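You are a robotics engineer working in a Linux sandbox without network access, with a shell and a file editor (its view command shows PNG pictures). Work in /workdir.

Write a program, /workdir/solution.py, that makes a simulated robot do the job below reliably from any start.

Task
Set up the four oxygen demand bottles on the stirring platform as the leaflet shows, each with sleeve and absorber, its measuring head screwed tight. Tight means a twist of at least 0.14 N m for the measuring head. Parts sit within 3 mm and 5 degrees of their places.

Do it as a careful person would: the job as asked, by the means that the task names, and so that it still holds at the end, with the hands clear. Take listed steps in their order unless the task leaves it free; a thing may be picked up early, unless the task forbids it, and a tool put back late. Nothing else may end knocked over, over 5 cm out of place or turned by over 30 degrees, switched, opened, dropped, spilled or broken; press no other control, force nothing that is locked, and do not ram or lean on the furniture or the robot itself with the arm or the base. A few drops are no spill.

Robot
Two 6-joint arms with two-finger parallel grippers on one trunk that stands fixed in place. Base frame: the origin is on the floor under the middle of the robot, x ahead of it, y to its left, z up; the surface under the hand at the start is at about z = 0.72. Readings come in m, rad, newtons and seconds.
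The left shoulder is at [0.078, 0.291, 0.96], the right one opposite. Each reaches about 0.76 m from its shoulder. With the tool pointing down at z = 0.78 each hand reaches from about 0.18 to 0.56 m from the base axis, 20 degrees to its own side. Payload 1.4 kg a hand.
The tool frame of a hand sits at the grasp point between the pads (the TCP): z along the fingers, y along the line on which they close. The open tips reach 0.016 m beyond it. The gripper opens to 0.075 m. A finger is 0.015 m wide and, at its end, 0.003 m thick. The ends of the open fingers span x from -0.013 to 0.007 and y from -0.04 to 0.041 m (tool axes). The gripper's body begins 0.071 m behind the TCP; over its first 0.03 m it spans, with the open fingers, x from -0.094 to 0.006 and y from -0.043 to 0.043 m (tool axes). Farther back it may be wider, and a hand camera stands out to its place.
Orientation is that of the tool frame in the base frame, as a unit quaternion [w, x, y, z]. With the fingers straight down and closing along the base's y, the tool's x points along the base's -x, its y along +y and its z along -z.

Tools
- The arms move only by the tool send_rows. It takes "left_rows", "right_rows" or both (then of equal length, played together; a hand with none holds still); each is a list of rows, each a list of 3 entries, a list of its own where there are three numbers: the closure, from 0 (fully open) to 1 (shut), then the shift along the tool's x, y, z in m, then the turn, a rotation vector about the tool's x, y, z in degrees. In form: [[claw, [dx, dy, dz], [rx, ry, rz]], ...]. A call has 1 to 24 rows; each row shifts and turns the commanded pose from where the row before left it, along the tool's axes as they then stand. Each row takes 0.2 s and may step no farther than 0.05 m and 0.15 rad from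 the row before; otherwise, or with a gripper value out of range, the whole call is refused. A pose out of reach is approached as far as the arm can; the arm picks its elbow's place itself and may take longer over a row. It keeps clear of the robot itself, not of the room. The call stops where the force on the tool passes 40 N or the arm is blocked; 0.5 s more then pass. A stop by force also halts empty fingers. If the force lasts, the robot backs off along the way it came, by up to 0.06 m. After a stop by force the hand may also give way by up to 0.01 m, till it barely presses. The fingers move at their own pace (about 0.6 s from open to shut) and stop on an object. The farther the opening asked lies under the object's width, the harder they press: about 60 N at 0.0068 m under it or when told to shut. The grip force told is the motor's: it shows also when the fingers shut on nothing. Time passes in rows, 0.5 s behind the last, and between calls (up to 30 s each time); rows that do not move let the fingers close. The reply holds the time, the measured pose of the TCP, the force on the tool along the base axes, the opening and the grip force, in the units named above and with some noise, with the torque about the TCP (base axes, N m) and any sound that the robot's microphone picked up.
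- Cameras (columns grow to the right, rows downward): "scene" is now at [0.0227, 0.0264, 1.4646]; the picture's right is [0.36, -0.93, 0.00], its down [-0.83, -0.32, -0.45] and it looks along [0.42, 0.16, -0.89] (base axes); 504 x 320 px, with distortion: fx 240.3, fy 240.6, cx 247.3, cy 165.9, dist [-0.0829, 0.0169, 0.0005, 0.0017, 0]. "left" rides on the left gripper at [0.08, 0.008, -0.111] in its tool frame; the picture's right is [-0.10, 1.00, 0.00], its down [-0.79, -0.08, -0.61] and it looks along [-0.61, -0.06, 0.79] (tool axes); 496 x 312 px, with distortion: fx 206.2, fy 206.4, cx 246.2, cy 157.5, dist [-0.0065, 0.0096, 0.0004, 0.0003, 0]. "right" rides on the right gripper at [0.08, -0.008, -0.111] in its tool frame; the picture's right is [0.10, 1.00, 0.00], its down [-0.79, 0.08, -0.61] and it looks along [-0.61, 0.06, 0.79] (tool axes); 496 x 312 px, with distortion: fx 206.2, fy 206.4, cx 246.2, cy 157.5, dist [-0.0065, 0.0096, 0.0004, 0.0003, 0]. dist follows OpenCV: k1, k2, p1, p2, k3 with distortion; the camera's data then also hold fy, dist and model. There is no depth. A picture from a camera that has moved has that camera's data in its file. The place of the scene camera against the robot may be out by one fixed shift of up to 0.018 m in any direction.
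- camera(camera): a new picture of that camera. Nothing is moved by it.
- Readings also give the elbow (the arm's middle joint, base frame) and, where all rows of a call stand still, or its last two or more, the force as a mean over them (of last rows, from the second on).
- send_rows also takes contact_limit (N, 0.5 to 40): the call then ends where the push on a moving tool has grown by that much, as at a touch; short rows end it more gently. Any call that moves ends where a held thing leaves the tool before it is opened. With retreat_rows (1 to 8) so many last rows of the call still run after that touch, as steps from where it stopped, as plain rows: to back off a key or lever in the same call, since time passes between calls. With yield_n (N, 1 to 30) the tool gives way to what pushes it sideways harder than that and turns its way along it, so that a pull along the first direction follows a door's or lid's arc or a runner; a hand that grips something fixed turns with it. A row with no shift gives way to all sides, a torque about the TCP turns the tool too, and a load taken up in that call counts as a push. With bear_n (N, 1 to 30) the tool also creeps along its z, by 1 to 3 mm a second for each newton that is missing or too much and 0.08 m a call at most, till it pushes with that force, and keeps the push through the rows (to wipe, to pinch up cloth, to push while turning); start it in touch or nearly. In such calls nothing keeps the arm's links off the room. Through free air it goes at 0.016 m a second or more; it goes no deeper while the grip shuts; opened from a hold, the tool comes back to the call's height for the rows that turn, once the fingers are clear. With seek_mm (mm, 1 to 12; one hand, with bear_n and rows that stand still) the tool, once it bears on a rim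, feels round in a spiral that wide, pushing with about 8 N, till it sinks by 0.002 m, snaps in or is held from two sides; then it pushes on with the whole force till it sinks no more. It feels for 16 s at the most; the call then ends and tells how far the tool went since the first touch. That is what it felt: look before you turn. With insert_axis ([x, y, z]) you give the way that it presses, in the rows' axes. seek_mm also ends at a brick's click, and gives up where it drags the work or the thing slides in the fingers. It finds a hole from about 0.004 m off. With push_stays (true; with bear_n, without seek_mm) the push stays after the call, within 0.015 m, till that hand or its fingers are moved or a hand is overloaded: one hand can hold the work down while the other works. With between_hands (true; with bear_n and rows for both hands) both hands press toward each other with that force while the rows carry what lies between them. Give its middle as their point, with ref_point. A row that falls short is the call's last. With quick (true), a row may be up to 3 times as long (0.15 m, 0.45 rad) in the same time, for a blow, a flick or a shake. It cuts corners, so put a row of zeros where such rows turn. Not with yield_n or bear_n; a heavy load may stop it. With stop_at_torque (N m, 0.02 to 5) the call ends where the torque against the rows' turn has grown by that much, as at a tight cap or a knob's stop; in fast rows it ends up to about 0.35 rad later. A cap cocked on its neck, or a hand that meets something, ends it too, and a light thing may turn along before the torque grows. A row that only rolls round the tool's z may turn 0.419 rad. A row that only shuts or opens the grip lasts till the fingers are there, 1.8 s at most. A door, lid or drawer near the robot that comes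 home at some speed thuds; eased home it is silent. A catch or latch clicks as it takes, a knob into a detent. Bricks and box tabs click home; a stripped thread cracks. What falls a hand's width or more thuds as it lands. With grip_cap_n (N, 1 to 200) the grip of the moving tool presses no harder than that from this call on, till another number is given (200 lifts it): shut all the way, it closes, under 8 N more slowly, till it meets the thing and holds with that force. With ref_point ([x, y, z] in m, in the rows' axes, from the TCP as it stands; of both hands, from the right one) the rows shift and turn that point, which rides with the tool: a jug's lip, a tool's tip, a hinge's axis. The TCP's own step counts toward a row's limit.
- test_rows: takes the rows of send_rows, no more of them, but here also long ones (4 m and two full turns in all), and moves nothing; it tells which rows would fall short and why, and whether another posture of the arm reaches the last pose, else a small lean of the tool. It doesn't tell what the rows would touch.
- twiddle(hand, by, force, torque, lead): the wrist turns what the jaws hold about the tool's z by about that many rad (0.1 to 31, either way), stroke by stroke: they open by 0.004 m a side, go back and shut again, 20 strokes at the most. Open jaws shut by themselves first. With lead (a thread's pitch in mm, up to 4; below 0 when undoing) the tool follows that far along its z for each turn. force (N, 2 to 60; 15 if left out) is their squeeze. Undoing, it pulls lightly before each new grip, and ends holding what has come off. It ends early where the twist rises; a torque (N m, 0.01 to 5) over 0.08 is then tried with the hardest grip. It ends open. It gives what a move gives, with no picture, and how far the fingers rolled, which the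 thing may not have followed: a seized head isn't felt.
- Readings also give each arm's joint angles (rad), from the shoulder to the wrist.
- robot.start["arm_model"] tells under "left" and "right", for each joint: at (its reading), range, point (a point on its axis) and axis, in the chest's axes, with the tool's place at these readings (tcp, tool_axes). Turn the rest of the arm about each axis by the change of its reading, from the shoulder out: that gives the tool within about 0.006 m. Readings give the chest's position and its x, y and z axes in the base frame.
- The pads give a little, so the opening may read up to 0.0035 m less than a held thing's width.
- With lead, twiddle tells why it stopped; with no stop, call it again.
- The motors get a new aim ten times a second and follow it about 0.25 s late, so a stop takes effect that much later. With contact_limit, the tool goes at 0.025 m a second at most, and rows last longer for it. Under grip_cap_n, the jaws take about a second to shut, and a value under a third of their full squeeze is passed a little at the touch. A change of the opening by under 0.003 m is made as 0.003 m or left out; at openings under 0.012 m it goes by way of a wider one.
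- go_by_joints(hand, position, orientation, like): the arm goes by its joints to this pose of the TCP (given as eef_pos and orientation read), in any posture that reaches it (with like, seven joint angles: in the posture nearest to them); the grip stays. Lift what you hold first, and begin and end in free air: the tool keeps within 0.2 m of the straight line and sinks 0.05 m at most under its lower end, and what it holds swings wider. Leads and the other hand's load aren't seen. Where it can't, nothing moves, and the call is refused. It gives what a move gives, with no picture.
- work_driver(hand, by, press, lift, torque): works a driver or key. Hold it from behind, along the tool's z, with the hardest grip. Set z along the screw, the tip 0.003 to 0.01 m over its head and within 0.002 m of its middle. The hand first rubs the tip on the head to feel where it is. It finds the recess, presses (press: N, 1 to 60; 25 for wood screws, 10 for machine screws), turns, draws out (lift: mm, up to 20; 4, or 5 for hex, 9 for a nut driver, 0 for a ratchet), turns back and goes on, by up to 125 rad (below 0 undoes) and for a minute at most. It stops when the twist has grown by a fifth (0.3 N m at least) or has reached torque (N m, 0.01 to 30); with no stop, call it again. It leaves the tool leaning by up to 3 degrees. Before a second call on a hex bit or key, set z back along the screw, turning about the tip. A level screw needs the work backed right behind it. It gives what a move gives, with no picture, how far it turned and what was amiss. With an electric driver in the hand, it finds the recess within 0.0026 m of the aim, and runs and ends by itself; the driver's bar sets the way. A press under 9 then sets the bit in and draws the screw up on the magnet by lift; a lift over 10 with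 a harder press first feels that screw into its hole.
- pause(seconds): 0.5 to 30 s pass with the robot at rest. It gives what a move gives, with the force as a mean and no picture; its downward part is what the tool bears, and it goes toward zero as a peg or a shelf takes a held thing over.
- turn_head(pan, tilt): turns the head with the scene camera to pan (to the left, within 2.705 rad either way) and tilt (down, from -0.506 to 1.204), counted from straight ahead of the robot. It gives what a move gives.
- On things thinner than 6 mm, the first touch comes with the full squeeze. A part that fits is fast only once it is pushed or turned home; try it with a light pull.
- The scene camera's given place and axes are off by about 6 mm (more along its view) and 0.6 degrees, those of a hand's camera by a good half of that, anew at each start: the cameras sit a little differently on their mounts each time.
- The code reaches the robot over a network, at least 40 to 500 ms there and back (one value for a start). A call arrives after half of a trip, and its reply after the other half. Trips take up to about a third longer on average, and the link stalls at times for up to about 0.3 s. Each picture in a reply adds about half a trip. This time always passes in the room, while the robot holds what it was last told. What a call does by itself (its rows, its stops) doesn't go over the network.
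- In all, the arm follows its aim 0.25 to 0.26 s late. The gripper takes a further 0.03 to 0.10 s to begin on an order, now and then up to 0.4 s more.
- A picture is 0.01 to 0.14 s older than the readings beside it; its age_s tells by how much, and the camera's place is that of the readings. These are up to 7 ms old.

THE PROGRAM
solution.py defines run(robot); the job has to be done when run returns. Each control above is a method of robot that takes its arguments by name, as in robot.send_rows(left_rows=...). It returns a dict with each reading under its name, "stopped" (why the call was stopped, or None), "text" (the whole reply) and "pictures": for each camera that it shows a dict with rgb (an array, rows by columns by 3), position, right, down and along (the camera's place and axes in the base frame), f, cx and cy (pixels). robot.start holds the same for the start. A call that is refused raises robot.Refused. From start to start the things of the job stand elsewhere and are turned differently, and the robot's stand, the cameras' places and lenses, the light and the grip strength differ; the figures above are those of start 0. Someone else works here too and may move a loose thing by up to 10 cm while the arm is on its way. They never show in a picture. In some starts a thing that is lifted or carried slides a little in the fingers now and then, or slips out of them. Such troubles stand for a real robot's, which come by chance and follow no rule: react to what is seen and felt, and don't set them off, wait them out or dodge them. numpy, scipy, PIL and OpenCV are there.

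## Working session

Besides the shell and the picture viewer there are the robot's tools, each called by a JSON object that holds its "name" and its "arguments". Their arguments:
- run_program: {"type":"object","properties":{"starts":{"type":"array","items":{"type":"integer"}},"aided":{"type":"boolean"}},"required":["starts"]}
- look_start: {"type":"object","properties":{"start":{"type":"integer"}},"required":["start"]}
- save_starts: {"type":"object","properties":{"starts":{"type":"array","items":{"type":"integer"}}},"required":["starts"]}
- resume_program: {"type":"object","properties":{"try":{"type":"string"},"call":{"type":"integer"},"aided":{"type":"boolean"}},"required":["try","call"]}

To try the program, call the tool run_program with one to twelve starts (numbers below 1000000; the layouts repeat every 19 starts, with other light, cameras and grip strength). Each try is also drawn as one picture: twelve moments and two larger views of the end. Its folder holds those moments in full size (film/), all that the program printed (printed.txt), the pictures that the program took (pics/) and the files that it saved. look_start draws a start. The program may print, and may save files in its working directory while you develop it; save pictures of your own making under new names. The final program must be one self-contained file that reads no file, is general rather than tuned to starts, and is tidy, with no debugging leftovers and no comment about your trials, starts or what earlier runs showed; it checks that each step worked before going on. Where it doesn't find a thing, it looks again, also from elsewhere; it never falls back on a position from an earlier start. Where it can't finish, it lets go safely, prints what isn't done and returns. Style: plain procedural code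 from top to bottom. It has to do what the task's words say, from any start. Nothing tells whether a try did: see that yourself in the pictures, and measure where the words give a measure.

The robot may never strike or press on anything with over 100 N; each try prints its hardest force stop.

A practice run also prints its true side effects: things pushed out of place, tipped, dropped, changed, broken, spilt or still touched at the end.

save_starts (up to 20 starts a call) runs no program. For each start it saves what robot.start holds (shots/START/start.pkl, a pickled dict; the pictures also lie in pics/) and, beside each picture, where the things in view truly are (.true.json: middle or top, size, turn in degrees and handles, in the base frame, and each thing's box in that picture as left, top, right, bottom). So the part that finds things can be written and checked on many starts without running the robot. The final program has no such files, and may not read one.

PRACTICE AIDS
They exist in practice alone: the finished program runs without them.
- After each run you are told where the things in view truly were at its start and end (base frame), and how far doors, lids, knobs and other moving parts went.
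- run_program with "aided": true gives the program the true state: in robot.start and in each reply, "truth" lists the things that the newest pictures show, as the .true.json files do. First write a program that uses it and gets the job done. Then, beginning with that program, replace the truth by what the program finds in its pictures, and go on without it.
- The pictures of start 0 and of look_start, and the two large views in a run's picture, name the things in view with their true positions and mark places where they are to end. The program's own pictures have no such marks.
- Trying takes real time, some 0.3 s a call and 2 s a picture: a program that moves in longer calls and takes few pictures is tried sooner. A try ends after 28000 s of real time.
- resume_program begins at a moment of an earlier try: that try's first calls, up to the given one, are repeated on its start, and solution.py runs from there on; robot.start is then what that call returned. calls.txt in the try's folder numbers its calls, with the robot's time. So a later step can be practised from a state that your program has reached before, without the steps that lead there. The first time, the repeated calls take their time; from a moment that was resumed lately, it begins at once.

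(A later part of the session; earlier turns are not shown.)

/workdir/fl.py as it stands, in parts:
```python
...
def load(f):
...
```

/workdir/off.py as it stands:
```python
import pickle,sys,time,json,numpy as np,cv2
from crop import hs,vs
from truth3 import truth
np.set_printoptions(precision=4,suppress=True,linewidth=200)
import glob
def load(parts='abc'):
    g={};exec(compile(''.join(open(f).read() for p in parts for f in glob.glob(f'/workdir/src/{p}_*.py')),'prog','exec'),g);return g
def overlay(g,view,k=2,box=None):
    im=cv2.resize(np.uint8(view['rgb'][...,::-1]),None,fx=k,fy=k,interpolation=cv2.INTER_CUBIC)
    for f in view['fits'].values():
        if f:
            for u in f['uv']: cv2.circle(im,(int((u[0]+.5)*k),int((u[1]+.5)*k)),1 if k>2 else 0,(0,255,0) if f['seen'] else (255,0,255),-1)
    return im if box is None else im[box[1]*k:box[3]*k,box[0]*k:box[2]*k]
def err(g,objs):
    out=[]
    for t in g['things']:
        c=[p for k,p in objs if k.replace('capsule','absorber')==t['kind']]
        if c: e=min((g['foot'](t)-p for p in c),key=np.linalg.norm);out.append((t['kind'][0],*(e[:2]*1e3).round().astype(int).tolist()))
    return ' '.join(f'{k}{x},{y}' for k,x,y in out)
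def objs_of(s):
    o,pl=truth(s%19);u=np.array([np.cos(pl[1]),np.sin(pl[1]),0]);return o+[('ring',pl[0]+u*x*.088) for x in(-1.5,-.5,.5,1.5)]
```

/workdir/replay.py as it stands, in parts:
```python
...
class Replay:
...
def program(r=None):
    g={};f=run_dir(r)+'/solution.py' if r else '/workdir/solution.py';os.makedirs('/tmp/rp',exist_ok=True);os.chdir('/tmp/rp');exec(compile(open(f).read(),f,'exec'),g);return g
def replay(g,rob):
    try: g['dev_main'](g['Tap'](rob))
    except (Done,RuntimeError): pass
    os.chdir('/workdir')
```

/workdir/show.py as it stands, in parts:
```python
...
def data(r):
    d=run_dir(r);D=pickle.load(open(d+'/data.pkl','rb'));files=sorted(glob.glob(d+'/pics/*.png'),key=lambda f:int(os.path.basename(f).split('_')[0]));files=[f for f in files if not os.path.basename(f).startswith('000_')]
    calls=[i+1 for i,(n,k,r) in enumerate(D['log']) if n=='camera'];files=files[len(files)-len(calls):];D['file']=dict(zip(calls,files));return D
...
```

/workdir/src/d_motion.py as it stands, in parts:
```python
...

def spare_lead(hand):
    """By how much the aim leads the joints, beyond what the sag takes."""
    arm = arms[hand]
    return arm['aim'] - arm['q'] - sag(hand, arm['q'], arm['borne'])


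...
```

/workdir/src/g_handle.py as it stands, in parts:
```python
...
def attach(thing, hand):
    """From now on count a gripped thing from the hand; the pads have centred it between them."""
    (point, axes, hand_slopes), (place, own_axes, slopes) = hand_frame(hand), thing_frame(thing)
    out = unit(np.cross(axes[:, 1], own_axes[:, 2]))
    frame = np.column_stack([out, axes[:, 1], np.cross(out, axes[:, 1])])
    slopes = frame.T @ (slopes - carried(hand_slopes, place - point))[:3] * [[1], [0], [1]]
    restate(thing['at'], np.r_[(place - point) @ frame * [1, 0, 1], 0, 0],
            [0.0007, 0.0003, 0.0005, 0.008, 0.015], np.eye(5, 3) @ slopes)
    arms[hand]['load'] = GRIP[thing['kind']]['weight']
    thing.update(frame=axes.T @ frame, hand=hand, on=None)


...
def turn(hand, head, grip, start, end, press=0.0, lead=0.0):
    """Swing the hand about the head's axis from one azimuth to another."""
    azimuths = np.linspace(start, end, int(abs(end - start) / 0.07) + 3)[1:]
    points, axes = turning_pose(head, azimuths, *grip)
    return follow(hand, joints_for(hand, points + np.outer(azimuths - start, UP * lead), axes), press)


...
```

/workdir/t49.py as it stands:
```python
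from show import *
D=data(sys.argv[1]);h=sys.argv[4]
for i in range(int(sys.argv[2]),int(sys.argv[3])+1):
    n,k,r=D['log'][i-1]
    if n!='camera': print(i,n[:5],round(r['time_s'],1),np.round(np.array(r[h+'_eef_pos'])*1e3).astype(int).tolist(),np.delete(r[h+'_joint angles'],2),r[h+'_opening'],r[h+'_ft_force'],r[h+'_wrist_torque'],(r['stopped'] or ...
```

```bash
cd /workdir; python3 t49.py 041_start2004 824 868 right | cut -c1-130
```

```text
824 send_ 2941.2 [563, -54, 922] [ 0.447  0.599  1.454  0.265  1.532 -0.042] 0.075 [0.4, 0.6, 0.2] [-0.01, 0.0, 0.0] 
825 send_ 2946.7 [390, -324, 912] [-0.091 -0.29   2.601 -0.093  1.524 -0.056] 0.075 [-2.0, -2.0, -0.6] [-0.02, 0.07, 0.04] 
826 send_ 2952.2 [729, -345, 822] [-0.073  1.145  0.944  0.113  1.532 -0.051] 0.075 [-9.4, 0.9, -0.1] [0.02, -0.1, 0.0] 
827 send_ 2953.7 [751, -347, 817] [-0.073  1.302  0.653  0.248  1.532 -0.051] 0.075 [-8.9, -0.1, 1.1] [-0.03, -0.03, 0.04] 
829 send_ 2955.2 [751, -349, 816] [-0.077  1.312  0.63   0.262  1.532 -0.044] 0.075 [8.1, -0.9, -0.5] [-0.02, 0.12, 0.03] 
830 send_ 2957.1 [747, -348, 758] [-0.077  1.41   0.654  0.161  1.531 -0.047] 0.075 [-13.8, 1.6, 2.7] [0.01, 0.02, 0.01] 
831 send_ 2958.1 [747, -349, 757] [-0.079  1.41   0.654  0.161  1.531 -0.047] 0.075 [-8.8, 0.1, 2.3] [0.05, -0.01, -0.01] 
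832 send_ 2959.3 [747, -348, 758] [-0.077  1.412  0.653  0.159  1.531 -0.047] 0.075 [-2.3, 0.2, 1.1] [0.0, 0.04, 0.0] 
833 send_ 2960.4 [747, -348, 758] [-0.077  1.412  0.653  0.159  1.531 -0.047] 0.075 [-2.7, -0.1, 1.2] [0.01, 0.07, -0.02] 
834 send_ 2961.4 [747, -348, 758] [-0.077  1.412  0.653  0.159  1.531 -0.047] 0.075 [-2.7, 0.0, 1.2] [0.01, 0.08, 0.03] 
835 send_ 2962.5 [747, -348, 758] [-0.077  1.412  0.653  0.159  1.531 -0.047] 0.075 [-2.1, -0.2, 0.5] [0.02, 0.07, 0.01] 
836 send_ 2963.7 [749, -348, 761] [-0.075  1.415  0.635  0.168  1.531 -0.056] 0.075 [-14.7, 1.5, 4.2] [-0.03, -0.08, -0.01] 
837 send_ 2964.8 [748, -349, 760] [-0.077  1.419  0.63   0.176  1.534 -0.051] 0.075 [-8.3, 0.2, 1.2] [-0.02, -0.04, 0.02] 
838 send_ 2965.8 [748, -349, 757] [-0.079  1.421  0.635  0.169  1.531 -0.051] 0.075 [-5.2, 1.1, 2.4] [-0.04, 0.0, 0.02] 
839 send_ 2966.9 [746, -348, 753] [-0.077  1.421  0.646  0.166  1.531 -0.045] 0.075 [3.1, -0.9, -0.4] [-0.01, 0.04, 0.02] 
840 send_ 2968.0 [746, -349, 753] [-0.079  1.421  0.648  0.164  1.531 -0.045] 0.075 [-3.7, 0.1, 0.4] [0.01, -0.02, -0.04] 
841 send_ 2969.8 [739, -349, 792] [-0.079  1.311  0.696  0.25   1.531 -0.047] 0.075 [4.3, -0.5, -2.8] [-0.01, -0.04, -0.03] 
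842 send_ 2970.8 [739, -349, 792] [-0.079  1.312  0.696  0.25   1.531 -0.047] 0.075 [0.6, 0.0, -2.0] [0.02, -0.06, -0.03] 
843 send_ 2972.2 [744, -348, 803] [-0.021  1.276  0.78   0.133  1.806  0.141] 0.075 [-3.5, -0.9, 0.4] [0.02, 0.02, 0.03] 
845 send_ 2973.6 [745, -349, 803] [-0.024  1.276  0.778  0.133  1.801  0.143] 0.075 [-4.4, 0.1, 0.4] [-0.01, 0.01, 0.03] 
846 send_ 2974.6 [747, -349, 808] [-0.024  1.276  0.763  0.141  1.806  0.143] 0.075 [-6.8, 0.5, 0.7] [0.02, -0.01, 0.01] 
847 send_ 2975.7 [747, -349, 808] [-0.024  1.276  0.761  0.145  1.803  0.143] 0.075 [2.2, 0.7, 0.4] [-0.03, 0.06, 0.01] 
848 send_ 2976.8 [746, -349, 807] [-0.024  1.278  0.763  0.143  1.803  0.143] 0.075 [2.5, -0.3, -0.3] [-0.04, 0.03, 0.02] 
849 send_ 2978.1 [746, -350, 806] [-0.026  1.279  0.761  0.145  1.801  0.143] 0.075 [-13.8, 0.1, 2.1] [-0.02, -0.09, 0.01] 
850 send_ 2979.2 [747, -350, 806] [-0.024  1.293  0.728  0.171  1.805  0.148] 0.075 [-3.3, 0.0, 0.3] [-0.05, -0.01, 0.04] 
851 send_ 2980.2 [748, -349, 802] [-0.024  1.295  0.75   0.134  1.805  0.147] 0.075 [2.2, 0.3, -0.3] [0.01, -0.01, 0.04] 
852 send_ 2981.3 [747, -350, 803] [-0.024  1.293  0.745  0.147  1.803  0.14 ] 0.075 [7.3, 0.0, -1.0] [0.02, 0.03, -0.04] 
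853 send_ 2982.4 [747, -350, 802] [-0.024  1.293  0.75   0.141  1.805  0.14 ] 0.075 [7.0, -0.1, -1.6] [0.0, 0.05, -0.01] 
854 send_ 2983.7 [746, -348, 803] [-0.023  1.29   0.745  0.161  1.803  0.143] 0.075 [5.1, -0.3, -0.3] [0.01, 0.08, 0.01] 
855 send_ 2985.5 [754, -349, 775] [-0.024  1.372  0.724  0.058  1.803  0.143] 0.075 [1.4, -0.1, 0.5] [-0.05, 0.08, 0.02] 
856 send_ 2986.6 [754, -349, 773] [-0.024  1.375  0.723  0.056  1.803  0.143] 0.075 [-6.1, -0.5, 3.1] [-0.02, 0.05, -0.02] 
857 send_ 2987.7 [755, -349, 772] [-0.024  1.375  0.731  0.038  1.801  0.143] 0.075 [2.0, 0.1, 0.2] [0.0, 0.05, 0.04] 
858 send_ 2988.8 [752, -351, 768] [-0.026  1.377  0.74   0.037  1.808  0.145] 0.075 [-10.8, 0.4, 1.6] [-0.05, -0.07, -0.02] 
859 send_ 2989.9 [751, -350, 767] [-0.026  1.375  0.74   0.047  1.801  0.141] 0.075 [-2.9, 0.0, 0.0] [0.02, -0.11, -0.07] 
860 send_ 2991.0 [751, -350, 767] [-0.026  1.379  0.735  0.052  1.808  0.143] 0.075 [5.5, 0.1, -0.6] [0.01, 0.07, 0.03] 
861 send_ 2992.0 [750, -350, 765] [-0.026  1.379  0.733  0.061  1.806  0.143] 0.075 [-2.7, -1.0, 1.1] [-0.02, -0.01, -0.01] 
862 send_ 2993.1 [751, -350, 766] [-0.024  1.379  0.733  0.052  1.805  0.145] 0.075 [-5.5, 0.0, 1.4] [-0.01, 0.01, 0.03] 
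863 send_ 2994.2 [751, -350, 764] [-0.024  1.386  0.728  0.054  1.805  0.143] 0.075 [3.7, 0.3, 0.0] [0.0, 0.07, -0.01] 
864 send_ 2995.2 [754, -349, 767] [-0.024  1.388  0.728  0.035  1.799  0.141] 0.075 [2.2, -0.5, 1.1] [-0.02, 0.08, -0.02] 
865 send_ 2996.3 [752, -350, 764] [-0.026  1.388  0.731  0.038  1.799  0.141] 0.075 [1.7, -0.1, -0.3] [-0.01, 0.01, -0.04] 
867 send_ 2997.7 [752, -351, 764] [-0.024  1.388  0.733  0.038  1.813  0.141] 0.075 [-4.5, 0.7, 0.9] [0.01, 0.02, 0.03] 
868 send_ 2999.3 [752, -352, 764] [-0.026  1.388  0.733  0.037  1.812  0.141] 0.0504 [-5.5, 0.3, 2.5] [-0.02, 0.03, -0.03] 
```

```bash
cd /workdir; cat replay.py t42.py; ls runs/041_start2004; head -c 600 runs/041_start2004/calls.txt
```

```text
import os;os.environ['OMP_NUM_THREADS']=os.environ['OPENBLAS_NUM_THREADS']='1'
from show import *
class Done(BaseException): pass
class Replay:
    class Refused(Exception): pass
    def __init__(s,r,until=10**9,hook=None): s.D=data(r);s.start=s.D['start'];s.n=0;s.until=min(until,len(s.D['log']));s.hook=hook
    def __getattr__(s,name):
        def call(**kw):
            if s.n>=s.until: raise Done()
            n,k,r=s.D['log'][s.n];s.n+=1
            if n!=name: print('diverged',s.n,n,name);raise Done()
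            if n=='camera': r=dict(r,pictures={c:dict(p,rgb=cv2.imread(s.D['file'][s.n])[...,::-1].copy()) for c,p in r['pictures'].items()})
            return r
        return call
def program(r=None):
    g={};f=run_dir(r)+'/solution.py' if r else '/workdir/solution.py';os.makedirs('/tmp/rp',exist_ok=True);os.chdir('/tmp/rp');exec(compile(open(f).read(),f,'exec'),g);return g
def replay(g,rob):
    try: g['dev_main'](g['Tap'](rob))
    except (Done,RuntimeError): pass
    os.chdir('/workdir')
from replay import *
r='038_start2021'
g=program(r);rob=Replay(r,650);g['print']=lambda *a,**k:None
inner=g['play']
def play(hand,aims,**k):
    a0=g['arms'][hand]['aim'].copy()
    res=inner(hand,aims,**k)
    if rob.n>622:
        a=g['arms'][hand];print(rob.n,hand,len(aims),'aim',a['aim'].round(3),'q',a['q'].round(3),'max',np.max(aims,0).round(2),'min',np.min(aims,0).round(2))
    return res
g['play']=play
replay(g,rob)
calls.txt
data.pkl
dev.txt
film
film.png
pics
printed.txt
solution.py
1 1.4 s go_by_joints
2 1.6 s camera
3 3.8 s go_by_joints
4 4.0 s camera
5 5.4 s turn_head
6 5.6 s camera
7 9.1 s send_rows
8 9.2 s camera
9 12.9 s send_rows
10 13.1 s camera
11 15.6 s send_rows
12 15.7 s camera
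13 19.5 s send_rows
14 19.7 s camera
15 24.3 s send_rows
16 25.2 s go_by_joints
17 29.8 s send_rows
18 30.0 s camera
19 32.9 s send_rows
20 33.1 s camera
21 35.7 s send_rows
22 35.9 s camera
23 39.7 s send_rows
24 39.8 s camera
25 45.2 s send_rows
26 52.0 s send_rows
27 57.5 s send_rows
28 59.6 s send_rows
29 59.7 s camera
30 60.9 s send_rows
31 63.2 s send_rows
32 63.4 s camera
33 64.6
```

```bash
cd /workdir; cat > t50.py <<'EOF'
from replay import *
r,lo,hi=sys.argv[1],int(sys.argv[2]),int(sys.argv[3])
g=program(r);rob=Replay(r,hi);g['print']=lambda *a,**k:None
inner=g['play'];st=g['settle'];cur={}
def play(hand,aims,**k):
    res=inner(hand,aims,**k)
    if rob.n>=lo:
        a=g['arms'][hand];e=''
        if cur: 
            now,ax,_=g['hand_frame'](hand);e=((cur['p']+cur['a']@cur['l']-now-ax@cur['l'])*1e3).round(1);e=(e.tolist(),'whole',((g['joints_for'](hand,cur['p'],cur['a'])-a['q'])*1e3).round().astype(int).tolist())
        print(rob.n,hand[0],'lead',(g['spare_lead'](hand)*1e3).round().astype(int).tolist(),'q',(a['q']*1e3).round().astype(int).tolist(),*e)
    return res
def settle(hand,point,axes,lever=(0,0,0),*a,**k):
    cur.update(p=point,a=axes,l=np.array(lever,float));res=st(hand,point,axes,lever,*a,**k);cur.clear()
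    if rob.n>=lo: print('   settled',res)
    return res
g['play']=play;g['settle']=settle
replay(g,rob)
EOF
python3 t50.py 041_start2004 826 868
```

```text
827 r lead [1, 47, -67, 37, 3, 6] q [-73, 1302, 652, 247, 1532, -51]
829 r lead [-2, 36, -45, 23, -3, 1] q [-78, 1313, 630, 261, 1532, -44] [1.6, -0.2, -2.8] whole [0, 26, -44, 21, -2, -4]
   settled True
830 r lead [-4, 52, -83, 35, -4, -5] q [-77, 1411, 654, 160, 1531, -47]
831 r lead [-3, 52, -83, 34, -4, -6] q [-78, 1411, 654, 161, 1531, -47] [6.1, -0.4, 5.6] whole [0, 22, -58, 19, 0, -1]
832 r lead [-3, 51, -82, 36, -4, -7] q [-77, 1412, 653, 159, 1531, -47] [5.6, -0.9, 5.4] whole [-1, 22, -57, 21, -1, -1]
833 r lead [-4, 51, -82, 36, -4, -8] q [-77, 1412, 653, 159, 1531, -47] [5.6, -0.9, 5.5] whole [-1, 22, -57, 21, -1, -1]
834 r lead [-4, 51, -82, 36, -4, -9] q [-77, 1412, 653, 159, 1531, -47] [5.6, -0.9, 5.5] whole [-1, 22, -57, 21, -1, -1]
835 r lead [-4, 51, -82, 36, -4, -10] q [-77, 1412, 653, 159, 1531, -47] [5.7, -0.9, 5.6] whole [-1, 21, -57, 21, -1, -1]
836 r lead [-5, 47, -64, 28, -4, -2] q [-75, 1416, 635, 167, 1531, -56] [3.6, -1.5, 2.3] whole [-2, 17, -39, 12, -1, 8]
837 r lead [-6, 44, -59, 25, -7, 4] q [-77, 1419, 630, 176, 1534, -51] [4.5, -0.2, 3.3] whole [-1, 15, -34, 4, -4, 3]
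838 r lead [-5, 42, -65, 34, -6, 6] q [-77, 1421, 635, 170, 1531, -51] [5.1, -0.3, 5.8] whole [0, 13, -40, 10, 0, 3]
839 r lead [-5, 42, -75, 38, -7, 2] q [-77, 1421, 646, 166, 1531, -45] [7.1, -0.8, 9.7] whole [0, 12, -50, 14, -1, -3]
840 r lead [-4, 43, -78, 39, -7, -5] q [-78, 1420, 648, 165, 1531, -45] [7.4, -0.0, 10.0] whole [1, 13, -53, 15, 0, -3]
   settled False
841 r lead [-4, 18, -69, 35, -7, -3] q [-79, 1312, 696, 250, 1531, -47]
842 r lead [-4, 18, -69, 35, -7, -3] q [-78, 1312, 696, 250, 1531, -47]
843 r lead [0, 38, -74, 21, -1, 4] q [-21, 1276, 780, 134, 1806, 141]
845 r lead [-2, 38, -71, 34, -1, 3] q [-25, 1277, 778, 133, 1801, 143] [7.9, -0.4, 10.7] whole [0, 15, -57, 16, 3, -1]
846 r lead [-3, 40, -57, 26, -1, 3] q [-24, 1277, 763, 141, 1806, 143] [6.0, -0.4, 5.8] whole [-1, 16, -43, 7, -2, -1]
847 r lead [-3, 40, -54, 29, -3, 3] q [-24, 1277, 761, 144, 1803, 143] [5.9, -0.8, 5.4] whole [-1, 16, -40, 4, 1, -1]
848 r lead [-3, 39, -56, 33, -3, 3] q [-24, 1278, 763, 143, 1803, 143] [6.3, -0.5, 6.6] whole [0, 15, -42, 6, 1, -1]
849 r lead [-1, 39, -55, 31, -1, 3] q [-26, 1279, 761, 146, 1801, 143] [6.6, 0.2, 7.1] whole [1, 14, -41, 3, 3, -1]
850 r lead [-2, 25, -22, 8, -1, -2] q [-25, 1293, 728, 171, 1805, 148] [5.6, 0.2, 6.8] whole [0, 0, -7, -22, -1, -6]
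851 r lead [-3, 24, -44, 18, -6, -1] q [-24, 1295, 750, 134, 1805, 147] [4.4, -0.7, 10.9] whole [-1, -2, -29, 14, -1, -5]
852 r lead [-2, 8, -38, 17, -5, 0] q [-25, 1293, 745, 147, 1803, 140] [5.3, 0.2, 9.7] whole [0, 0, -24, 2, 1, 2]
853 r lead [-2, 8, -44, 24, -7, 4] q [-25, 1293, 751, 142, 1805, 140] [5.8, 0.3, 11.2] whole [0, 0, -30, 7, -2, 3]
854 r lead [-4, 11, -39, 10, -6, 3] q [-23, 1290, 745, 161, 1803, 143] [7.1, -1.2, 10.0] whole [-1, 3, -24, -12, 1, -1]
   settled False
855 r lead [-5, 37, -37, -1, -4, 2] q [-24, 1372, 724, 58, 1803, 143]
856 r lead [-4, 36, -36, -2, -4, 2] q [-25, 1375, 723, 56, 1803, 143] [-1.4, -0.0, -10.3] whole [0, 23, -11, -2, 0, 0]
857 r lead [-3, 39, -45, 14, -2, 2] q [-25, 1375, 732, 38, 1801, 143] [-2.3, -0.1, -9.4] whole [0, 22, -20, 16, 2, 0]
858 r lead [-2, 38, -53, 28, -5, 0] q [-27, 1377, 740, 37, 1808, 145] [0.2, 2.0, -5.1] whole [2, 21, -29, 17, -4, -2]
859 r lead [-2, 41, -53, 24, -2, -1] q [-27, 1376, 740, 47, 1801, 141] [1.5, 0.9, -4.0] whole [2, 22, -29, 7, 3, 2]
860 r lead [-3, 38, -48, 25, -4, 2] q [-25, 1379, 734, 52, 1808, 143] [1.6, 1.1, -3.8] whole [1, 19, -23, 3, -4, -1]
861 r lead [-2, 39, -46, 18, -7, 2] q [-26, 1379, 733, 61, 1806, 143] [2.9, 1.1, -2.4] whole [1, 18, -21, -7, -2, -1]
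862 r lead [-3, 40, -48, 15, -8, 0] q [-25, 1379, 734, 53, 1805, 145] [1.8, 0.3, -3.2] whole [0, 18, -23, 1, -2, -2]
863 r lead [-3, 33, -41, 14, -10, -3] q [-25, 1386, 728, 54, 1805, 143] [1.7, 0.6, -1.5] whole [1, 12, -16, 0, -2, 0]
864 r lead [-3, 32, -40, 20, -7, -1] q [-25, 1387, 727, 35, 1799, 141] [-1.8, -0.3, -4.1] whole [0, 11, -16, 20, 4, 2]
865 r lead [-2, 31, -45, 25, 1, -1] q [-26, 1388, 731, 38, 1799, 141] [0.1, 0.3, -1.3] whole [1, 10, -20, 16, 5, 2]
   settled True
867 r lead [-3, 32, -46, 17, -2, -1] q [-25, 1387, 733, 38, 1813, 141] [0.7, -0.3, -1.5] whole [-3, 12, -24, 18, -9, 1]
   settled True
868 r lead [-2, 32, -46, 19, -1, -1] q [-26, 1387, 732, 37, 1812, 141]
```

```bash
cd /workdir; cat > t51.py <<'EOF'
from replay import *
r,hi=sys.argv[1],int(sys.argv[2])
g=program(r);rob=Replay(r,hi);g['print']=lambda *a,**k:None
inner=g['play'];rec=[]
def play(hand,aims,**k):
    res=inner(hand,aims,**k);a=g['arms'][hand]
    if not a['borne'] and not a['adrift']:
        p,ax,J=g['forward'](hand,a['q']);p2,ax2,_=g['forward'](hand,a['aim'])
        rec.append((rob.n,hand,a['q'].copy(),a['aim'].copy(),a['claw']))
    return res
g['play']=play
replay(g,rob)
pickle.dump(rec,open(f'/tmp/lead_{r}.pkl','wb'))
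for h in ('left','right'):
  q=np.array([x[2] for x in rec if x[1]==h and x[4]<1]);a=np.array([x[3] for x in rec if x[1]==h and x[4]<1])
  def wr(q): 
    up,fore,cr=.264,np.hypot(.245,.06),np.arctan2(.06,.245)
    return np.sqrt(up**2+fore**2+2*up*fore*np.cos(q[:,2]-cr))
  for lo,hi in [(.4,.7),(.7,.8),(.8,.9),(.9,1.1),(1.1,1.4),(1.4,1.8),(1.8,2.8)]:
    m=(q[:,2]>=lo)&(q[:,2]<hi)
    if m.sum(): print(h,lo,hi,m.sum(),'lead',(np.median((a-q)[m],0)*1e3).round().tolist(),'wrist dist lead mm',np.percentile((wr(a)-wr(q))[m]*1e3,[10,50,90]).round(1))
EOF
python3 t51.py 041_start2004 1149 & python3 t51.py 040_start1995 894 > /tmp/o2; wait; cat /tmp/o2
```

```text
left 0.7 0.8 2 lead [3.0, 22.0, -23.0, 14.0, -6.0, 4.0] wrist dist lead mm [1.5 1.5 1.6]
left 0.8 0.9 9 lead [-5.0, 4.0, 4.0, 0.0, -10.0, -2.0] wrist dist lead mm [-1.3 -0.3  3.3]
left 0.9 1.1 53 lead [6.0, 18.0, -20.0, 14.0, 0.0, 2.0] wrist dist lead mm [0.  1.8 2.8]
left 1.1 1.4 22 lead [-3.0, 6.0, 0.0, 1.0, -2.0, 2.0] wrist dist lead mm [-0.9 -0.   2.1]
left 1.4 1.8 58 lead [1.0, 4.0, -7.0, 0.0, 0.0, 0.0] wrist dist lead mm [-1.7  1.2  2.1]
left 1.8 2.8 3 lead [-5.0, -6.0, 14.0, -4.0, 0.0, -9.0] wrist dist lead mm [-2.8 -2.6  3. ]
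right 0.4 0.7 28 lead [-3.0, 28.0, -52.0, 26.0, -4.0, -3.0] wrist dist lead mm [-0.9  2.6  3.9]
right 0.7 0.8 37 lead [-3.0, 33.0, -44.0, 18.0, -5.0, -1.0] wrist dist lead mm [-1.1  2.7  3.5]
right 0.8 0.9 46 lead [-5.0, 12.0, -9.0, 7.0, -5.0, -5.0] wrist dist lead mm [0.1 0.7 1.9]
right 0.9 1.1 249 lead [-5.0, 14.0, -28.0, 17.0, -4.0, -7.0] wrist dist lead mm [-2.1  2.4  3.9]
right 1.1 1.4 48 lead [4.0, 10.0, 2.0, 9.0, 7.0, -0.0] wrist dist lead mm [-1.6 -0.3  2. ]
right 1.4 1.8 55 lead [-1.0, 6.0, -7.0, 3.0, -1.0, -1.0] wrist dist lead mm [-0.7  1.1  2.5]
right 1.8 2.8 4 lead [1.0, 9.0, 1.0, -7.0, -0.0, -1.0] wrist dist lead mm [-0.7 -0.1  1.5]
left 0.4 0.7 17 lead [1.0, -7.0, 6.0, -7.0, 5.0, 3.0] wrist dist lead mm [-1.5 -0.3  0.2]
left 0.7 0.8 2 lead [2.0, 14.0, -4.0, 2.0, 0.0, 1.0] wrist dist lead mm [0.2 0.3 0.3]
left 0.8 0.9 14 lead [3.0, 10.0, -2.0, 6.0, 2.0, 1.0] wrist dist lead mm [-1.4  0.2  0.8]
left 0.9 1.1 96 lead [4.0, 8.0, -5.0, 4.0, 2.0, 2.0] wrist dist lead mm [-0.9  0.4  1.8]
left 1.1 1.4 48 lead [1.0, 10.0, -2.0, -3.0, 1.0, -3.0] wrist dist lead mm [-1.3  0.2  1.8]
left 1.4 1.8 29 lead [-1.0, -4.0, -1.0, 3.0, 0.0, -1.0] wrist dist lead mm [-2.1  0.1  1.8]
left 1.8 2.8 16 lead [3.0, 9.0, 3.0, -4.0, -4.0, -2.0] wrist dist lead mm [-2.6 -0.5  3.4]
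right 0.4 0.7 30 lead [-3.0, 8.0, -11.0, 7.0, -3.0, 0.0] wrist dist lead mm [-0.9  0.5  2. ]
right 0.8 0.9 48 lead [-2.0, 13.0, -5.0, -0.0, 0.0, -4.0] wrist dist lead mm [-0.5  0.4  1.6]
right 0.9 1.1 22 lead [-2.0, -8.0, -10.0, 5.0, -2.0, -2.0] wrist dist lead mm [-0.8  0.9  2.5]
right 1.1 1.4 15 lead [-1.0, 14.0, -6.0, -2.0, 1.0, -6.0] wrist dist lead mm [-0.2  0.8  1.7]
right 1.4 1.8 47 lead [-2.0, 5.0, 1.0, 2.0, 1.0, -2.0] wrist dist lead mm [-1.5 -0.1  1.8]
right 1.8 2.8 20 lead [3.0, 3.0, -0.0, -4.0, 1.0, 7.0] wrist dist lead mm [-1.9  0.   2. ]
```

```bash
cd /workdir; python3 - <<'EOF'
from show import *
for r in ['041_start2004','040_start1995']:
    D=data(r);last={}
    print(r,[i+1 for i,(n,k,_) in enumerate(D['log']) if n=='go_by_joints'])
    for n,h,l in D['leads']:
        l=(l*1e3).round().astype(int).tolist()
        if last.get(h)!=l: print('  ',n,h,l)
        last[h]=l
EOF
grep -n HOME runs/041_start2004/dev.txt
```

```text
041_start2004 [4, 15, 25, 44, 196, 348, 588, 1148]
   2 left [-5, 4, -8, -5, -5, -2]
   4 right [4, -5, 3, 9, 3, 9]
   15 left [-5, 8, -10, -5, -3, -5]
   25 right [4, -9, 8, 3, 4, 9]
   30 left [-1, 0, -10, -2, -2, -1]
   35 right [-1, -19, 5, 3, -4, 1]
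   40 left [-6, 1, -10, 8, -5, -3]
   44 right [0, -6, 8, 5, 7, 3]
   49 left [2, -5, 3, -6, -2, -2]
   54 right [-4, -4, -2, -1, -4, -5]
   59 left [0, -16, 12, 0, -1, -2]
   62 left [0, -15, 11, 0, -1, -2]
   64 right [-4, -10, -6, 1, -3, 2]
   73 left [2, -14, 11, -1, -1, -2]
   106 left [1, -13, 5, -4, 4, 8]
   107 right [1, -8, -6, 3, -5, -4]
   120 right [3, -6, -1, 3, -5, -3]
   148 right [-5, 2, -8, 11, 4, 2]
   196 right [3, -4, 1, 10, 5, 7]
   300 right [1, 2, -2, 5, 4, 5]
   341 right [-1, 0, -10, 12, 6, 9]
   343 right [-1, 0, -10, 12, 6, 7]
   348 left [-4, 7, -7, -3, -2, -9]
   392 left [-3, -7, -9, 10, 6, 9]
   544 left [2, -3, 1, 5, 4, 7]
   582 left [-8, -1, 6, 1, 2, 1]
   588 right [-3, -9, 6, 8, 3, 2]
   593 left [-2, -11, 12, -2, -5, -6]
   632 left [1, -9, -8, 6, 6, 10]
   778 right [4, 1, -2, 0, -2, 4]
   815 right [4, 5, -8, 2, 7, 9]
   820 left [-6, 11, -12, 6, -6, -5]
   823 left [-6, 11, -11, 6, -6, -5]
   841 left [-5, 11, -7, 6, -6, -5]
   901 left [-12, 0, -2, 5, -8, -11]
   1103 right [3, 8, -10, 11, -4, -2]
   1137 right [6, 15, -2, -6, 6, 12]
   1142 left [-4, 8, -2, -1, -2, -7]
   1145 left [-2, 8, -1, -1, -1, -7]
   1148 right [5, -4, -3, 8, 7, 5]
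040_start1995 [6, 270, 326, 440, 680, 888]
   2 left [-6, 4, -8, 4, 6, 3]
   6 right [2, -7, -3, 3, 4, 9]
   11 left [-7, -6, -5, 4, 0, -7]
   11 right [1, -6, -3, 3, 5, 9]
   21 left [-2, 7, -13, 8, 4, -1]
   30 right [-4, 3, -6, 7, 2, 3]
   35 left [0, -5, -3, 12, -2, 0]
   38 right [-9, -4, -5, 3, -4, -4]
   43 left [-3, -2, 2, 4, -3, -4]
   48 right [-2, -1, 3, -2, -2, 2]
   94 right [-4, -12, 7, 7, 2, 4]
   188 right [0, -8, 3, 4, 0, 3]
   228 right [-5, -7, 9, 4, 1, -2]
   230 right [-5, -7, 8, 4, 1, -2]
   234 left [6, -3, -9, 2, -1, 7]
   234 right [-4, -6, 7, 3, 1, -2]
   250 left [8, -1, -4, 1, -1, 7]
   270 left [1, 4, -8, 4, 3, -3]
   326 right [5, -9, 6, 6, 5, 5]
   440 left [2, 4, -5, 1, 3, -5]
   480 left [2, -10, 13, 1, 4, 9]
   485 right [-3, 5, -11, 7, -5, -4]
   488 left [-8, -14, 12, 5, 0, -5]
   549 right [6, -6, 4, 2, 7, 12]
   644 left [-4, -8, 12, 3, 2, 3]
   680 left [5, 6, -6, 2, 5, -3]
   685 right [-10, 11, -9, 0, -6, -11]
   690 left [2, -10, 6, 6, -3, 3]
   733 left [-6, -4, -10, 4, 0, -7]
   854 left [-4, 3, -3, 0, 1, -7]
   882 left [6, 14, -12, -4, 8, 12]
   888 right [3, -11, 9, 3, 5, 3]
   893 left [-2, -1, -9, 5, -1, -3]
   893 right [3, -11, 7, 2, 5, 3]
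6:#15 HOME left
11:#25 HOME right
21:#44 HOME right
79:#196 HOME right
120:#348 HOME left
192:#588 HOME right
340:#1148 HOME right
```

```bash
cd /workdir; cat > t52.py <<'EOF'
from replay import *
g=program();os.chdir('/workdir')
r=sys.argv[1];D=data(r);rec=pickle.load(open(f'/tmp/lead_{r}.pkl','rb'))
def wr(q):
    up,fore,cr=.264,np.hypot(.245,.06),np.arctan2(.06,.245)
    return np.sqrt(up**2+fore**2+2*up*fore*np.cos(q[2]-cr))
out=[]
for n,h,q,aim,claw in rec:
    R=D['log'][n-1][2];J=g['forward'](h,q)[2]
    tau=-J.T@np.r_[R[h+'_ft_force'],R[h+'_wrist_torque']];tg=q+tau/g['STIFFNESS']
    p,a,_=g['forward'](h,aim);p2,a2,_=g['forward'](h,tg)
    out.append((n,h,q,aim,tg))
    if len(sys.argv)>2 and int(sys.argv[2])<=n<=int(sys.argv[3]): print(n,h[0],'q3 %.2f'%q[2],'lead',((aim-q)*1e3).round().astype(int).tolist(),'motor',((tg-q)*1e3).round().astype(int).tolist(),'resid mm',((p-p2)*1e3).round(1).tolist(),'wr',round((wr(aim)-wr(tg))*1e3,1))
for h in ('left','right'):
  for lo,hi in [(.4,.7),(.7,.8),(.8,.9),(.9,1.1),(1.1,1.4),(1.4,1.8),(1.8,2.8)]:
    x=[o for o in out if o[1]==h and lo<=o[2][2]<hi]
    if len(x)>5:
        w=np.array([[wr(a)-wr(t),wr(t)-wr(q)] for _,_,q,a,t in x])*1e3
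        print(h,lo,len(x),'resid',np.percentile(w[:,0],[10,50,90]).round(1),'motor',np.percentile(w[:,1],[10,50,90]).round(1),'corr',np.corrcoef(w.T)[0,1].round(2),'motor90',(np.percentile(np.abs([t-q for _,_,q,a,t in x]),90,0)*1e3).round().tolist())
EOF
python3 t52.py 041_start2004 815 868; python3 t52.py 040_start1995
```

```text
815 r q3 1.67 lead [4, 5, -8, 2, 7, 9] motor [-5, -3, -11, -46, 21, -1] resid mm [3.3, 12.6, -3.3] wr -0.6
816 l q3 1.30 lead [-2, -4, 3, 17, 6, 2] motor [1, 0, 1, 11, 4, -8] resid mm [0.7, 2.0, 0.8] wr -0.2
817 l q3 1.29 lead [0, -24, 1, 4, 1, 2] motor [-4, -18, -10, -30, 21, -7] resid mm [-4.4, -2.3, -7.0] wr -1.4
820 l q3 1.72 lead [-6, 11, -12, 6, -6, -5] motor [-5, -3, -11, -47, 27, -7] resid mm [2.9, -12.5, -2.3] wr 0.3
822 r q3 1.45 lead [-1, 13, -15, 3, 1, -4] motor [2, -9, -19, -99, -3, 3] resid mm [-17.2, -10.9, -29.5] wr -0.4
824 r q3 1.45 lead [0, 13, -16, 3, 1, -4] motor [-3, 2, 3, 15, 5, -1] resid mm [5.1, 4.7, 2.5] wr 2.7
827 r q3 0.65 lead [1, 47, -67, 37, 3, 6] motor [6, -6, -17, -135, -8, 6] resid mm [-25.9, -3.2, -46.4] wr 2.3
829 r q3 0.63 lead [-2, 36, -45, 23, -3, 1] motor [2, 9, 17, 125, -7, 7] resid mm [28.7, -6.3, 22.7] wr 3.0
830 r q3 0.65 lead [-4, 52, -83, 35, -4, -5] motor [-6, -13, -29, -209, 16, -6] resid mm [-38.2, 7.7, -66.5] wr 2.5
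831 r q3 0.65 lead [-3, 52, -83, 34, -4, -6] motor [5, -3, -15, -121, -4, -4] resid mm [-21.6, -3.5, -35.8] wr 3.2
832 r q3 0.65 lead [-3, 51, -82, 36, -4, -7] motor [0, 3, -2, -28, 1, -1] resid mm [-2.2, -1.4, -10.0] wr 3.8
833 r q3 0.65 lead [-4, 51, -82, 36, -4, -8] motor [3, 2, -3, -36, -5, -1] resid mm [-4.2, -4.5, -12.1] wr 3.8
834 r q3 0.65 lead [-4, 51, -82, 36, -4, -9] motor [1, 2, -3, -37, 0, 1] resid mm [-4.3, -2.7, -12.4] wr 3.8
835 r q3 0.65 lead [-4, 51, -82, 36, -4, -10] motor [3, -2, -5, -37, -3, 0] resid mm [-5.5, -4.4, -15.7] wr 3.7
836 r q3 0.63 lead [-5, 47, -64, 28, -4, -2] motor [-4, -1, -22, -188, 10, -4] resid mm [-34.2, 4.4, -53.7] wr 1.9
837 r q3 0.63 lead [-6, 44, -59, 25, -7, 4] motor [3, -10, -18, -126, -4, 3] resid mm [-26.9, -3.4, -46.6] wr 1.8
838 r q3 0.64 lead [-5, 42, -65, 34, -6, 6] motor [-7, 7, -4, -56, 13, 0] resid mm [-8.5, 5.4, -13.8] wr 2.8
839 r q3 0.65 lead [-5, 42, -75, 38, -7, 2] motor [6, 4, 7, 47, -11, 6] resid mm [13.5, -9.4, 9.7] wr 3.9
840 r q3 0.65 lead [-4, 43, -78, 39, -7, -5] motor [2, -6, -9, -59, -4, -3] resid mm [-11.2, -2.8, -21.0] wr 3.2
841 r q3 0.70 lead [-4, 18, -69, 35, -7, -3] motor [2, -14, -1, 41, -8, 1] resid mm [11.1, -5.2, 7.5] wr 3.7
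842 r q3 0.70 lead [-4, 18, -69, 35, -7, -3] motor [0, -15, -8, -15, -1, -4] resid mm [-0.6, -1.7, -4.5] wr 3.3
843 r q3 0.78 lead [0, 38, -74, 21, -1, 4] motor [9, -4, -8, -56, -22, 9] resid mm [-5.5, -10.2, -13.5] wr 4.2
845 r q3 0.78 lead [-2, 38, -71, 34, -1, 3] motor [1, -5, -11, -70, -10, 8] resid mm [-10.9, -3.9, -22.1] wr 3.8
846 r q3 0.76 lead [-3, 40, -57, 26, -1, 3] motor [0, -7, -16, -104, -12, 5] resid mm [-19.3, -3.4, -37.5] wr 2.6
847 r q3 0.76 lead [-3, 40, -54, 29, -3, 3] motor [-7, 7, 8, 38, 16, -1] resid mm [11.7, 6.0, 4.6] wr 3.9
848 r q3 0.76 lead [-3, 39, -56, 33, -3, 3] motor [1, 2, 5, 35, 3, 3] resid mm [8.7, -1.6, 0.9] wr 3.9
849 r q3 0.76 lead [-1, 39, -55, 31, -1, 3] motor [8, -8, -28, -194, -44, 17] resid mm [-36.7, -13.0, -61.4] wr 1.7
850 r q3 0.73 lead [-2, 25, -22, 8, -1, -2] motor [2, -4, -8, -51, -10, 10] resid mm [-11.9, -4.1, -23.7] wr 0.8
851 r q3 0.75 lead [-3, 24, -44, 18, -6, -1] motor [-4, 2, 5, 33, 16, -3] resid mm [11.1, 4.2, 7.6] wr 3.0
852 r q3 0.74 lead [-2, 8, -38, 17, -5, 0] motor [-4, 6, 15, 106, 22, -12] resid mm [29.5, 5.5, 33.3] wr 3.4
853 r q3 0.75 lead [-2, 8, -44, 24, -7, 4] motor [-3, 0, 11, 89, 22, -8] resid mm [24.5, 5.3, 26.8] wr 3.5
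854 r q3 0.75 lead [-4, 11, -39, 10, -6, 3] motor [-1, 7, 12, 76, 12, -4] resid mm [23.5, 0.6, 27.5] wr 3.2
855 r q3 0.72 lead [-5, 37, -37, -1, -4, 2] motor [0, 6, 6, 24, 1, 6] resid mm [8.6, -2.7, 1.4] wr 2.6
856 r q3 0.72 lead [-4, 36, -36, -2, -4, 2] motor [8, 11, -3, -53, -35, 12] resid mm [-6.6, -13.7, -11.5] wr 2.0
857 r q3 0.73 lead [-3, 39, -45, 14, -2, 2] motor [-3, 6, 6, 32, 11, 0] resid mm [9.3, 1.5, 1.5] wr 3.1
858 r q3 0.74 lead [-2, 38, -53, 28, -5, 0] motor [4, -12, -24, -145, -35, 14] resid mm [-29.6, -8.6, -53.4] wr 1.8
859 r q3 0.74 lead [-2, 41, -53, 24, -2, -1] motor [3, -6, -7, -38, -13, -4] resid mm [-8.6, -4.6, -22.8] wr 2.8
860 r q3 0.73 lead [-3, 38, -48, 25, -4, 2] motor [-5, 7, 13, 75, 23, -5] resid mm [19.0, 5.4, 11.8] wr 3.7
861 r q3 0.73 lead [-2, 39, -46, 18, -7, 2] motor [10, 3, -2, -26, -29, 9] resid mm [-5.1, -12.6, -13.3] wr 2.6
862 r q3 0.73 lead [-3, 40, -48, 15, -8, 0] motor [3, -2, -10, -70, -18, 10] resid mm [-13.4, -6.1, -27.2] wr 2.3
863 r q3 0.73 lead [-3, 33, -41, 14, -10, -3] motor [-5, 8, 10, 55, 15, -5] resid mm [16.0, 4.9, 10.5] wr 3.1
864 r q3 0.73 lead [-3, 32, -40, 20, -7, -1] motor [3, 14, 11, 48, -6, 2] resid mm [13.6, -4.8, 13.3] wr 3.1
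865 r q3 0.73 lead [-2, 31, -45, 25, 1, -1] motor [0, 2, 4, 22, 0, -3] resid mm [5.2, -1.9, -0.8] wr 2.9
867 r q3 0.73 lead [-3, 32, -46, 17, -2, -1] motor [-4, -4, -9, -62, -2, 4] resid mm [-11.1, 0.3, -23.3] wr 2.2
868 r q3 0.73 lead [-2, 32, -46, 19, -1, -1] motor [1, 7, -4, -52, -21, 7] resid mm [-7.3, -5.8, -11.4] wr 2.5
left 0.8 10 resid [-1.   0.   2.8] motor [-0.5 -0.   0.7] corr 0.44 motor90 [16.0, 12.0, 10.0, 68.0, 95.0, 25.0]
left 0.9 71 resid [-0.5  1.8  3. ] motor [-1.9  0.2  2.1] corr -0.74 motor90 [16.0, 13.0, 23.0, 142.0, 54.0, 32.0]
left 1.1 28 resid [-1.8  0.3  1.9] motor [-1.6  0.3  2.3] corr -0.69 motor90 [8.0, 16.0, 19.0, 116.0, 69.0, 25.0]
left 1.4 63 resid [-1.8  0.4  2.5] motor [-1.4  0.1  2.6] corr -0.58 motor90 [7.0, 11.0, 18.0, 78.0, 36.0, 16.0]
right 0.4 29 resid [-1.   2.3  3.8] motor [-0.6  0.2  0.9] corr 0.13 motor90 [14.0, 14.0, 19.0, 144.0, 76.0, 23.0]
right 0.7 39 resid [-0.9  2.5  3.9] motor [-1.   0.   1.2] corr -0.25 motor90 [16.0, 12.0, 21.0, 141.0, 47.0, 26.0]
right 0.8 56 resid [-1.2  0.7  2.5] motor [-1.5 -0.1  1.8] corr -0.84 motor90 [14.0, 15.0, 27.0, 176.0, 56.0, 32.0]
right 0.9 291 resid [-2.3  1.5  4.4] motor [-1.5  0.3  1.9] corr -0.41 motor90 [22.0, 14.0, 23.0, 143.0, 76.0, 34.0]
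right 1.1 76 resid [-2.6 -0.5  2.2] motor [-1.1 -0.   1.8] corr -0.68 motor90 [10.0, 19.0, 19.0, 83.0, 55.0, 20.0]
right 1.4 70 resid [-1.3  0.5  2.9] motor [-1.5  0.4  1.9] corr -0.67 motor90 [7.0, 11.0, 13.0, 67.0, 20.0, 12.0]
left 0.4 18 resid [-2.  -0.5  0.9] motor [-0.6  0.4  1.2] corr -0.57 motor90 [9.0, 13.0, 23.0, 175.0, 23.0, 26.0]
left 0.8 20 resid [-1.9  0.   1.1] motor [-1.1  0.   1.3] corr -0.66 motor90 [7.0, 12.0, 20.0, 156.0, 26.0, 25.0]
left 0.9 136 resid [-2.2 -0.2  1.9] motor [-1.4  0.4  2.3] corr -0.7 motor90 [11.0, 16.0, 26.0, 190.0, 22.0, 37.0]
left 1.1 70 resid [-2.6 -0.3  2.3] motor [-2.1  0.6  2.9] corr -0.84 motor90 [9.0, 16.0, 27.0, 160.0, 20.0, 28.0]
left 1.4 29 resid [-2.   0.3  1.3] motor [-1.6 -0.   1.7] corr -0.31 motor90 [4.0, 4.0, 14.0, 69.0, 22.0, 8.0]
left 1.8 18 resid [-2.3 -0.3  3. ] motor [-1.6 -0.5  2.4] corr -0.33 motor90 [7.0, 12.0, 15.0, 57.0, 29.0, 10.0]
right 0.4 33 resid [-0.9  0.4  1.6] motor [-0.2  0.2  0.7] corr -0.36 motor90 [10.0, 13.0, 19.0, 137.0, 56.0, 21.0]
right 0.8 65 resid [-1.5  0.5  1.6] motor [-1.3 -0.2  1.7] corr -0.75 motor90 [24.0, 14.0, 24.0, 141.0, 69.0, 35.0]
right 0.9 25 resid [-0.9  0.3  2. ] motor [-1.1  0.3  1.3] corr -0.41 motor90 [13.0, 15.0, 15.0, 79.0, 86.0, 26.0]
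right 1.1 17 resid [-2.5  0.1  1.2] motor [-0.3  0.7  2.9] corr -0.84 motor90 [7.0, 9.0, 22.0, 121.0, 16.0, 11.0]
right 1.4 60 resid [-2.7  0.   1.6] motor [-1.4 -0.1  2.3] corr -0.64 motor90 [8.0, 15.0, 16.0, 69.0, 53.0, 21.0]
right 1.8 23 resid [-1.3  0.7  3.5] motor [-2.2 -0.5  1. ] corr -0.26 motor90 [5.0, 5.0, 12.0, 56.0, 29.0, 12.0]
```

```bash
cd /workdir; cat > t53.py <<'EOF'
from replay import *
g=program();os.chdir('/workdir')
for r in sys.argv[1:]:
  D=data(r);rec=pickle.load(open(f'/tmp/lead_{r}.pkl','rb'))
  for h in ('left','right'):
    homes=[i+1 for i,(n,k,_) in enumerate(D['log']) if n=='go_by_joints' and k['hand']==h]+[10**6]
    home=g['parking_pose'](h)[0]
    for a,b in zip(homes,homes[1:]):
        x=[o for o in rec if o[1]==h and a<o[0]<b and o[4]<1]
        if len(x)<25: continue
        A=[];y=[];last=None
        for n,_,q,aim,c in x:
            p,_,J=g['forward'](h,q);Ji=np.linalg.inv(J)
            M=np.eye(6);d=p-home;M[:3,3:]=np.array([np.cross(e,d) for e in np.eye(3)]).T
            A.append(Ji@M);y.append(aim-q)
        A=np.vstack(A);y=np.hstack(y);e=np.linalg.lstsq(A,y,rcond=None)[0]
        l0=[l for n,hh,l in D['leads'] if hh==h and n==a]
        J=g['forward'](h,g['inverse'](h,*g['parking_pose'](h)))[2]
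        print(r,h,a,b,len(x),'E mm,mrad',(e*1e3).round(1).tolist(),'rms',(y.std()*1e3).round(1),((y-A@e).std()*1e3).round(1),'lead at home',l0 and (J@l0[0]*1e3).round(1).tolist())
EOF
python3 t53.py 041_start2004 040_start1995
```

```text
041_start2004 left 15 348 100 E mm,mrad [2.6, -0.9, 0.7, 0.1, 3.5, -3.3] rms 12.7 9.3 lead at home [-0.1, 3.8, 0.7, 7.0, -3.9, -0.7]
041_start2004 left 348 1000000 41 E mm,mrad [-0.0, 0.9, -0.1, -0.8, 1.1, 3.2] rms 8.7 8.4 lead at home [-0.7, 2.7, 0.3, 3.3, -1.1, -4.8]
041_start2004 right 196 588 129 E mm,mrad [-1.6, 0.2, 1.8, -1.6, 2.3, -0.7] rms 12.0 10.1 lead at home [-0.2, 2.9, 0.8, 6.1, 4.7, -4.5]
041_start2004 right 588 1148 311 E mm,mrad [4.0, -3.8, -1.1, 1.6, 3.3, 2.9] rms 20.1 8.8 lead at home [-1.7, 3.5, 0.4, 4.8, 3.6, -5.6]
040_start1995 left 270 440 63 E mm,mrad [1.0, -0.4, 1.7, 2.1, 0.0, -2.7] rms 10.0 8.9 lead at home [-0.3, 0.9, 1.1, 0.8, 3.6, -3.1]
040_start1995 left 440 680 65 E mm,mrad [-0.1, -0.9, -0.6, 3.6, 0.2, -0.3] rms 10.0 9.2 lead at home [-0.2, 1.0, 0.4, 1.0, 4.0, -5.9]
040_start1995 right 6 326 49 E mm,mrad [-0.2, 1.3, 0.0, 0.6, -1.3, -2.1] rms 11.4 7.7 lead at home [0.0, 0.7, 2.4, -7.7, 1.8, -7.3]
040_start1995 right 326 888 131 E mm,mrad [-0.2, 0.2, 1.2, -3.3, 4.9, -2.4] rms 10.1 9.6 lead at home [0.1, 3.2, 0.6, 2.1, 4.4, -0.7]
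```

```bash
cd /workdir; cat > t54.py <<'EOF'
from replay import *
r,lo,hi,H=sys.argv[1],int(sys.argv[2]),int(sys.argv[3]),sys.argv[4]
g=program(r);rob=Replay(r,hi);g['print']=lambda *a,**k:None
inner=g['play'];rec=[]
def wr(q):
    up,fore,cr=.264,np.hypot(.245,.06),np.arctan2(.06,.245)
    return np.sqrt(up**2+fore**2+2*up*fore*np.cos(q[2]-cr))
def play(hand,aims,**k):
    res=inner(hand,aims,**k);a=g['arms'][hand]
    if hand==H and rob.n>=lo:
        rec.append((rob.n,np.min(aims,0)[2],(wr(a['aim']-g['sag'](hand,a['q'],a['borne']))-wr(a['q']))*1e3,a['claw'],a['q'][2]))
    return res
g['play']=play
replay(g,rob)
rec=np.array(rec)
for i in range(0,len(rec),12):
    x=rec[i:i+12];print(int(x[0,0]),'min aim q3 %.2f'%x[:,1].min(),'q3 %.2f'%np.median(x[:,4]),'wr lead',np.percentile(x[:,2],[0,50,100]).round(1))
EOF
python3 t54.py 041_start2004 588 900 right; grep -v " look \| turn \|regrip\|line_up\|lower" runs/041_start2004/dev.txt | cut -c1-120 | awk -F'[# ]' '$2>=585 && $2<=823'
```

```text
594 min aim q3 0.84 q3 1.62 wr lead [-0.8  1.3  2.6]
613 min aim q3 0.65 q3 1.03 wr lead [-0.3  1.   2.5]
636 min aim q3 0.65 q3 0.86 wr lead [0.2 0.8 2.8]
650 min aim q3 0.86 q3 0.89 wr lead [-0.1  1.1  1.7]
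663 min aim q3 0.88 q3 0.90 wr lead [-2.2  0.3  2.5]
676 min aim q3 0.89 q3 0.90 wr lead [-1.   0.5  1.3]
689 min aim q3 0.88 q3 0.92 wr lead [0.9 2.2 4.1]
702 min aim q3 0.88 q3 0.91 wr lead [0.4 1.  2.1]
715 min aim q3 0.88 q3 0.91 wr lead [-0.4  2.1  3. ]
728 min aim q3 0.88 q3 0.90 wr lead [0.3 1.5 2.7]
741 min aim q3 0.87 q3 0.92 wr lead [0.3 2.2 2.9]
754 min aim q3 0.87 q3 0.91 wr lead [-0.3  2.2  3.1]
767 min aim q3 0.60 q3 1.06 wr lead [-1.   1.   2.9]
798 min aim q3 0.77 q3 0.96 wr lead [-1.3  0.5  1.3]
811 min aim q3 0.57 q3 0.85 wr lead [1.3 3.3 4. ]
834 min aim q3 0.57 q3 0.65 wr lead [2.7 3.7 4.7]
847 min aim q3 0.69 q3 0.75 wr lead [1.3 2.7 3.6]
859 min aim q3 0.69 q3 0.73 wr lead [2.4 2.8 5.9]
877 min aim q3 1.25 q3 1.32 wr lead [-1.   2.1  3.2]
895 min aim q3 1.26 q3 1.40 wr lead [2.1 2.1 2.1]
#588 HOME right
#591 inspect True h20
#591 SCREWED True h20 0.8
#591 CARRY h2 [ 0.6283 -0.3099  0.7201] b7 right [48. -1. 42.] 0.4
#604 close_in True right h2 [0.1, -0.6, 0.5]
#606 take True h2 open 0.051 55.5
#625 let_go 0.051 55.7
#630 seated True h2 [0.8, 0.0, 0.0] [0. 0.] TRUE 0.867 0
#630 strokes ('right', array([60., 74.,  2.]))
#641 close_in True right h2 [0.2, 0.4, -1.9]
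#776 tightening ('right', 0.005, array([50., 59., 35., 10., 82.]))
#792 close_in True left b7 [0.5, 0.1, -1.4]
#803 close_in True right [] [-0.1, 0.5, 1.1]
#823 inspect True h2
#823 SCREWED True h2 1.3
#823 CARRY h0 [ 0.7479 -0.34    0.7196] b10 right [52. -3. 51.] 1.3
```

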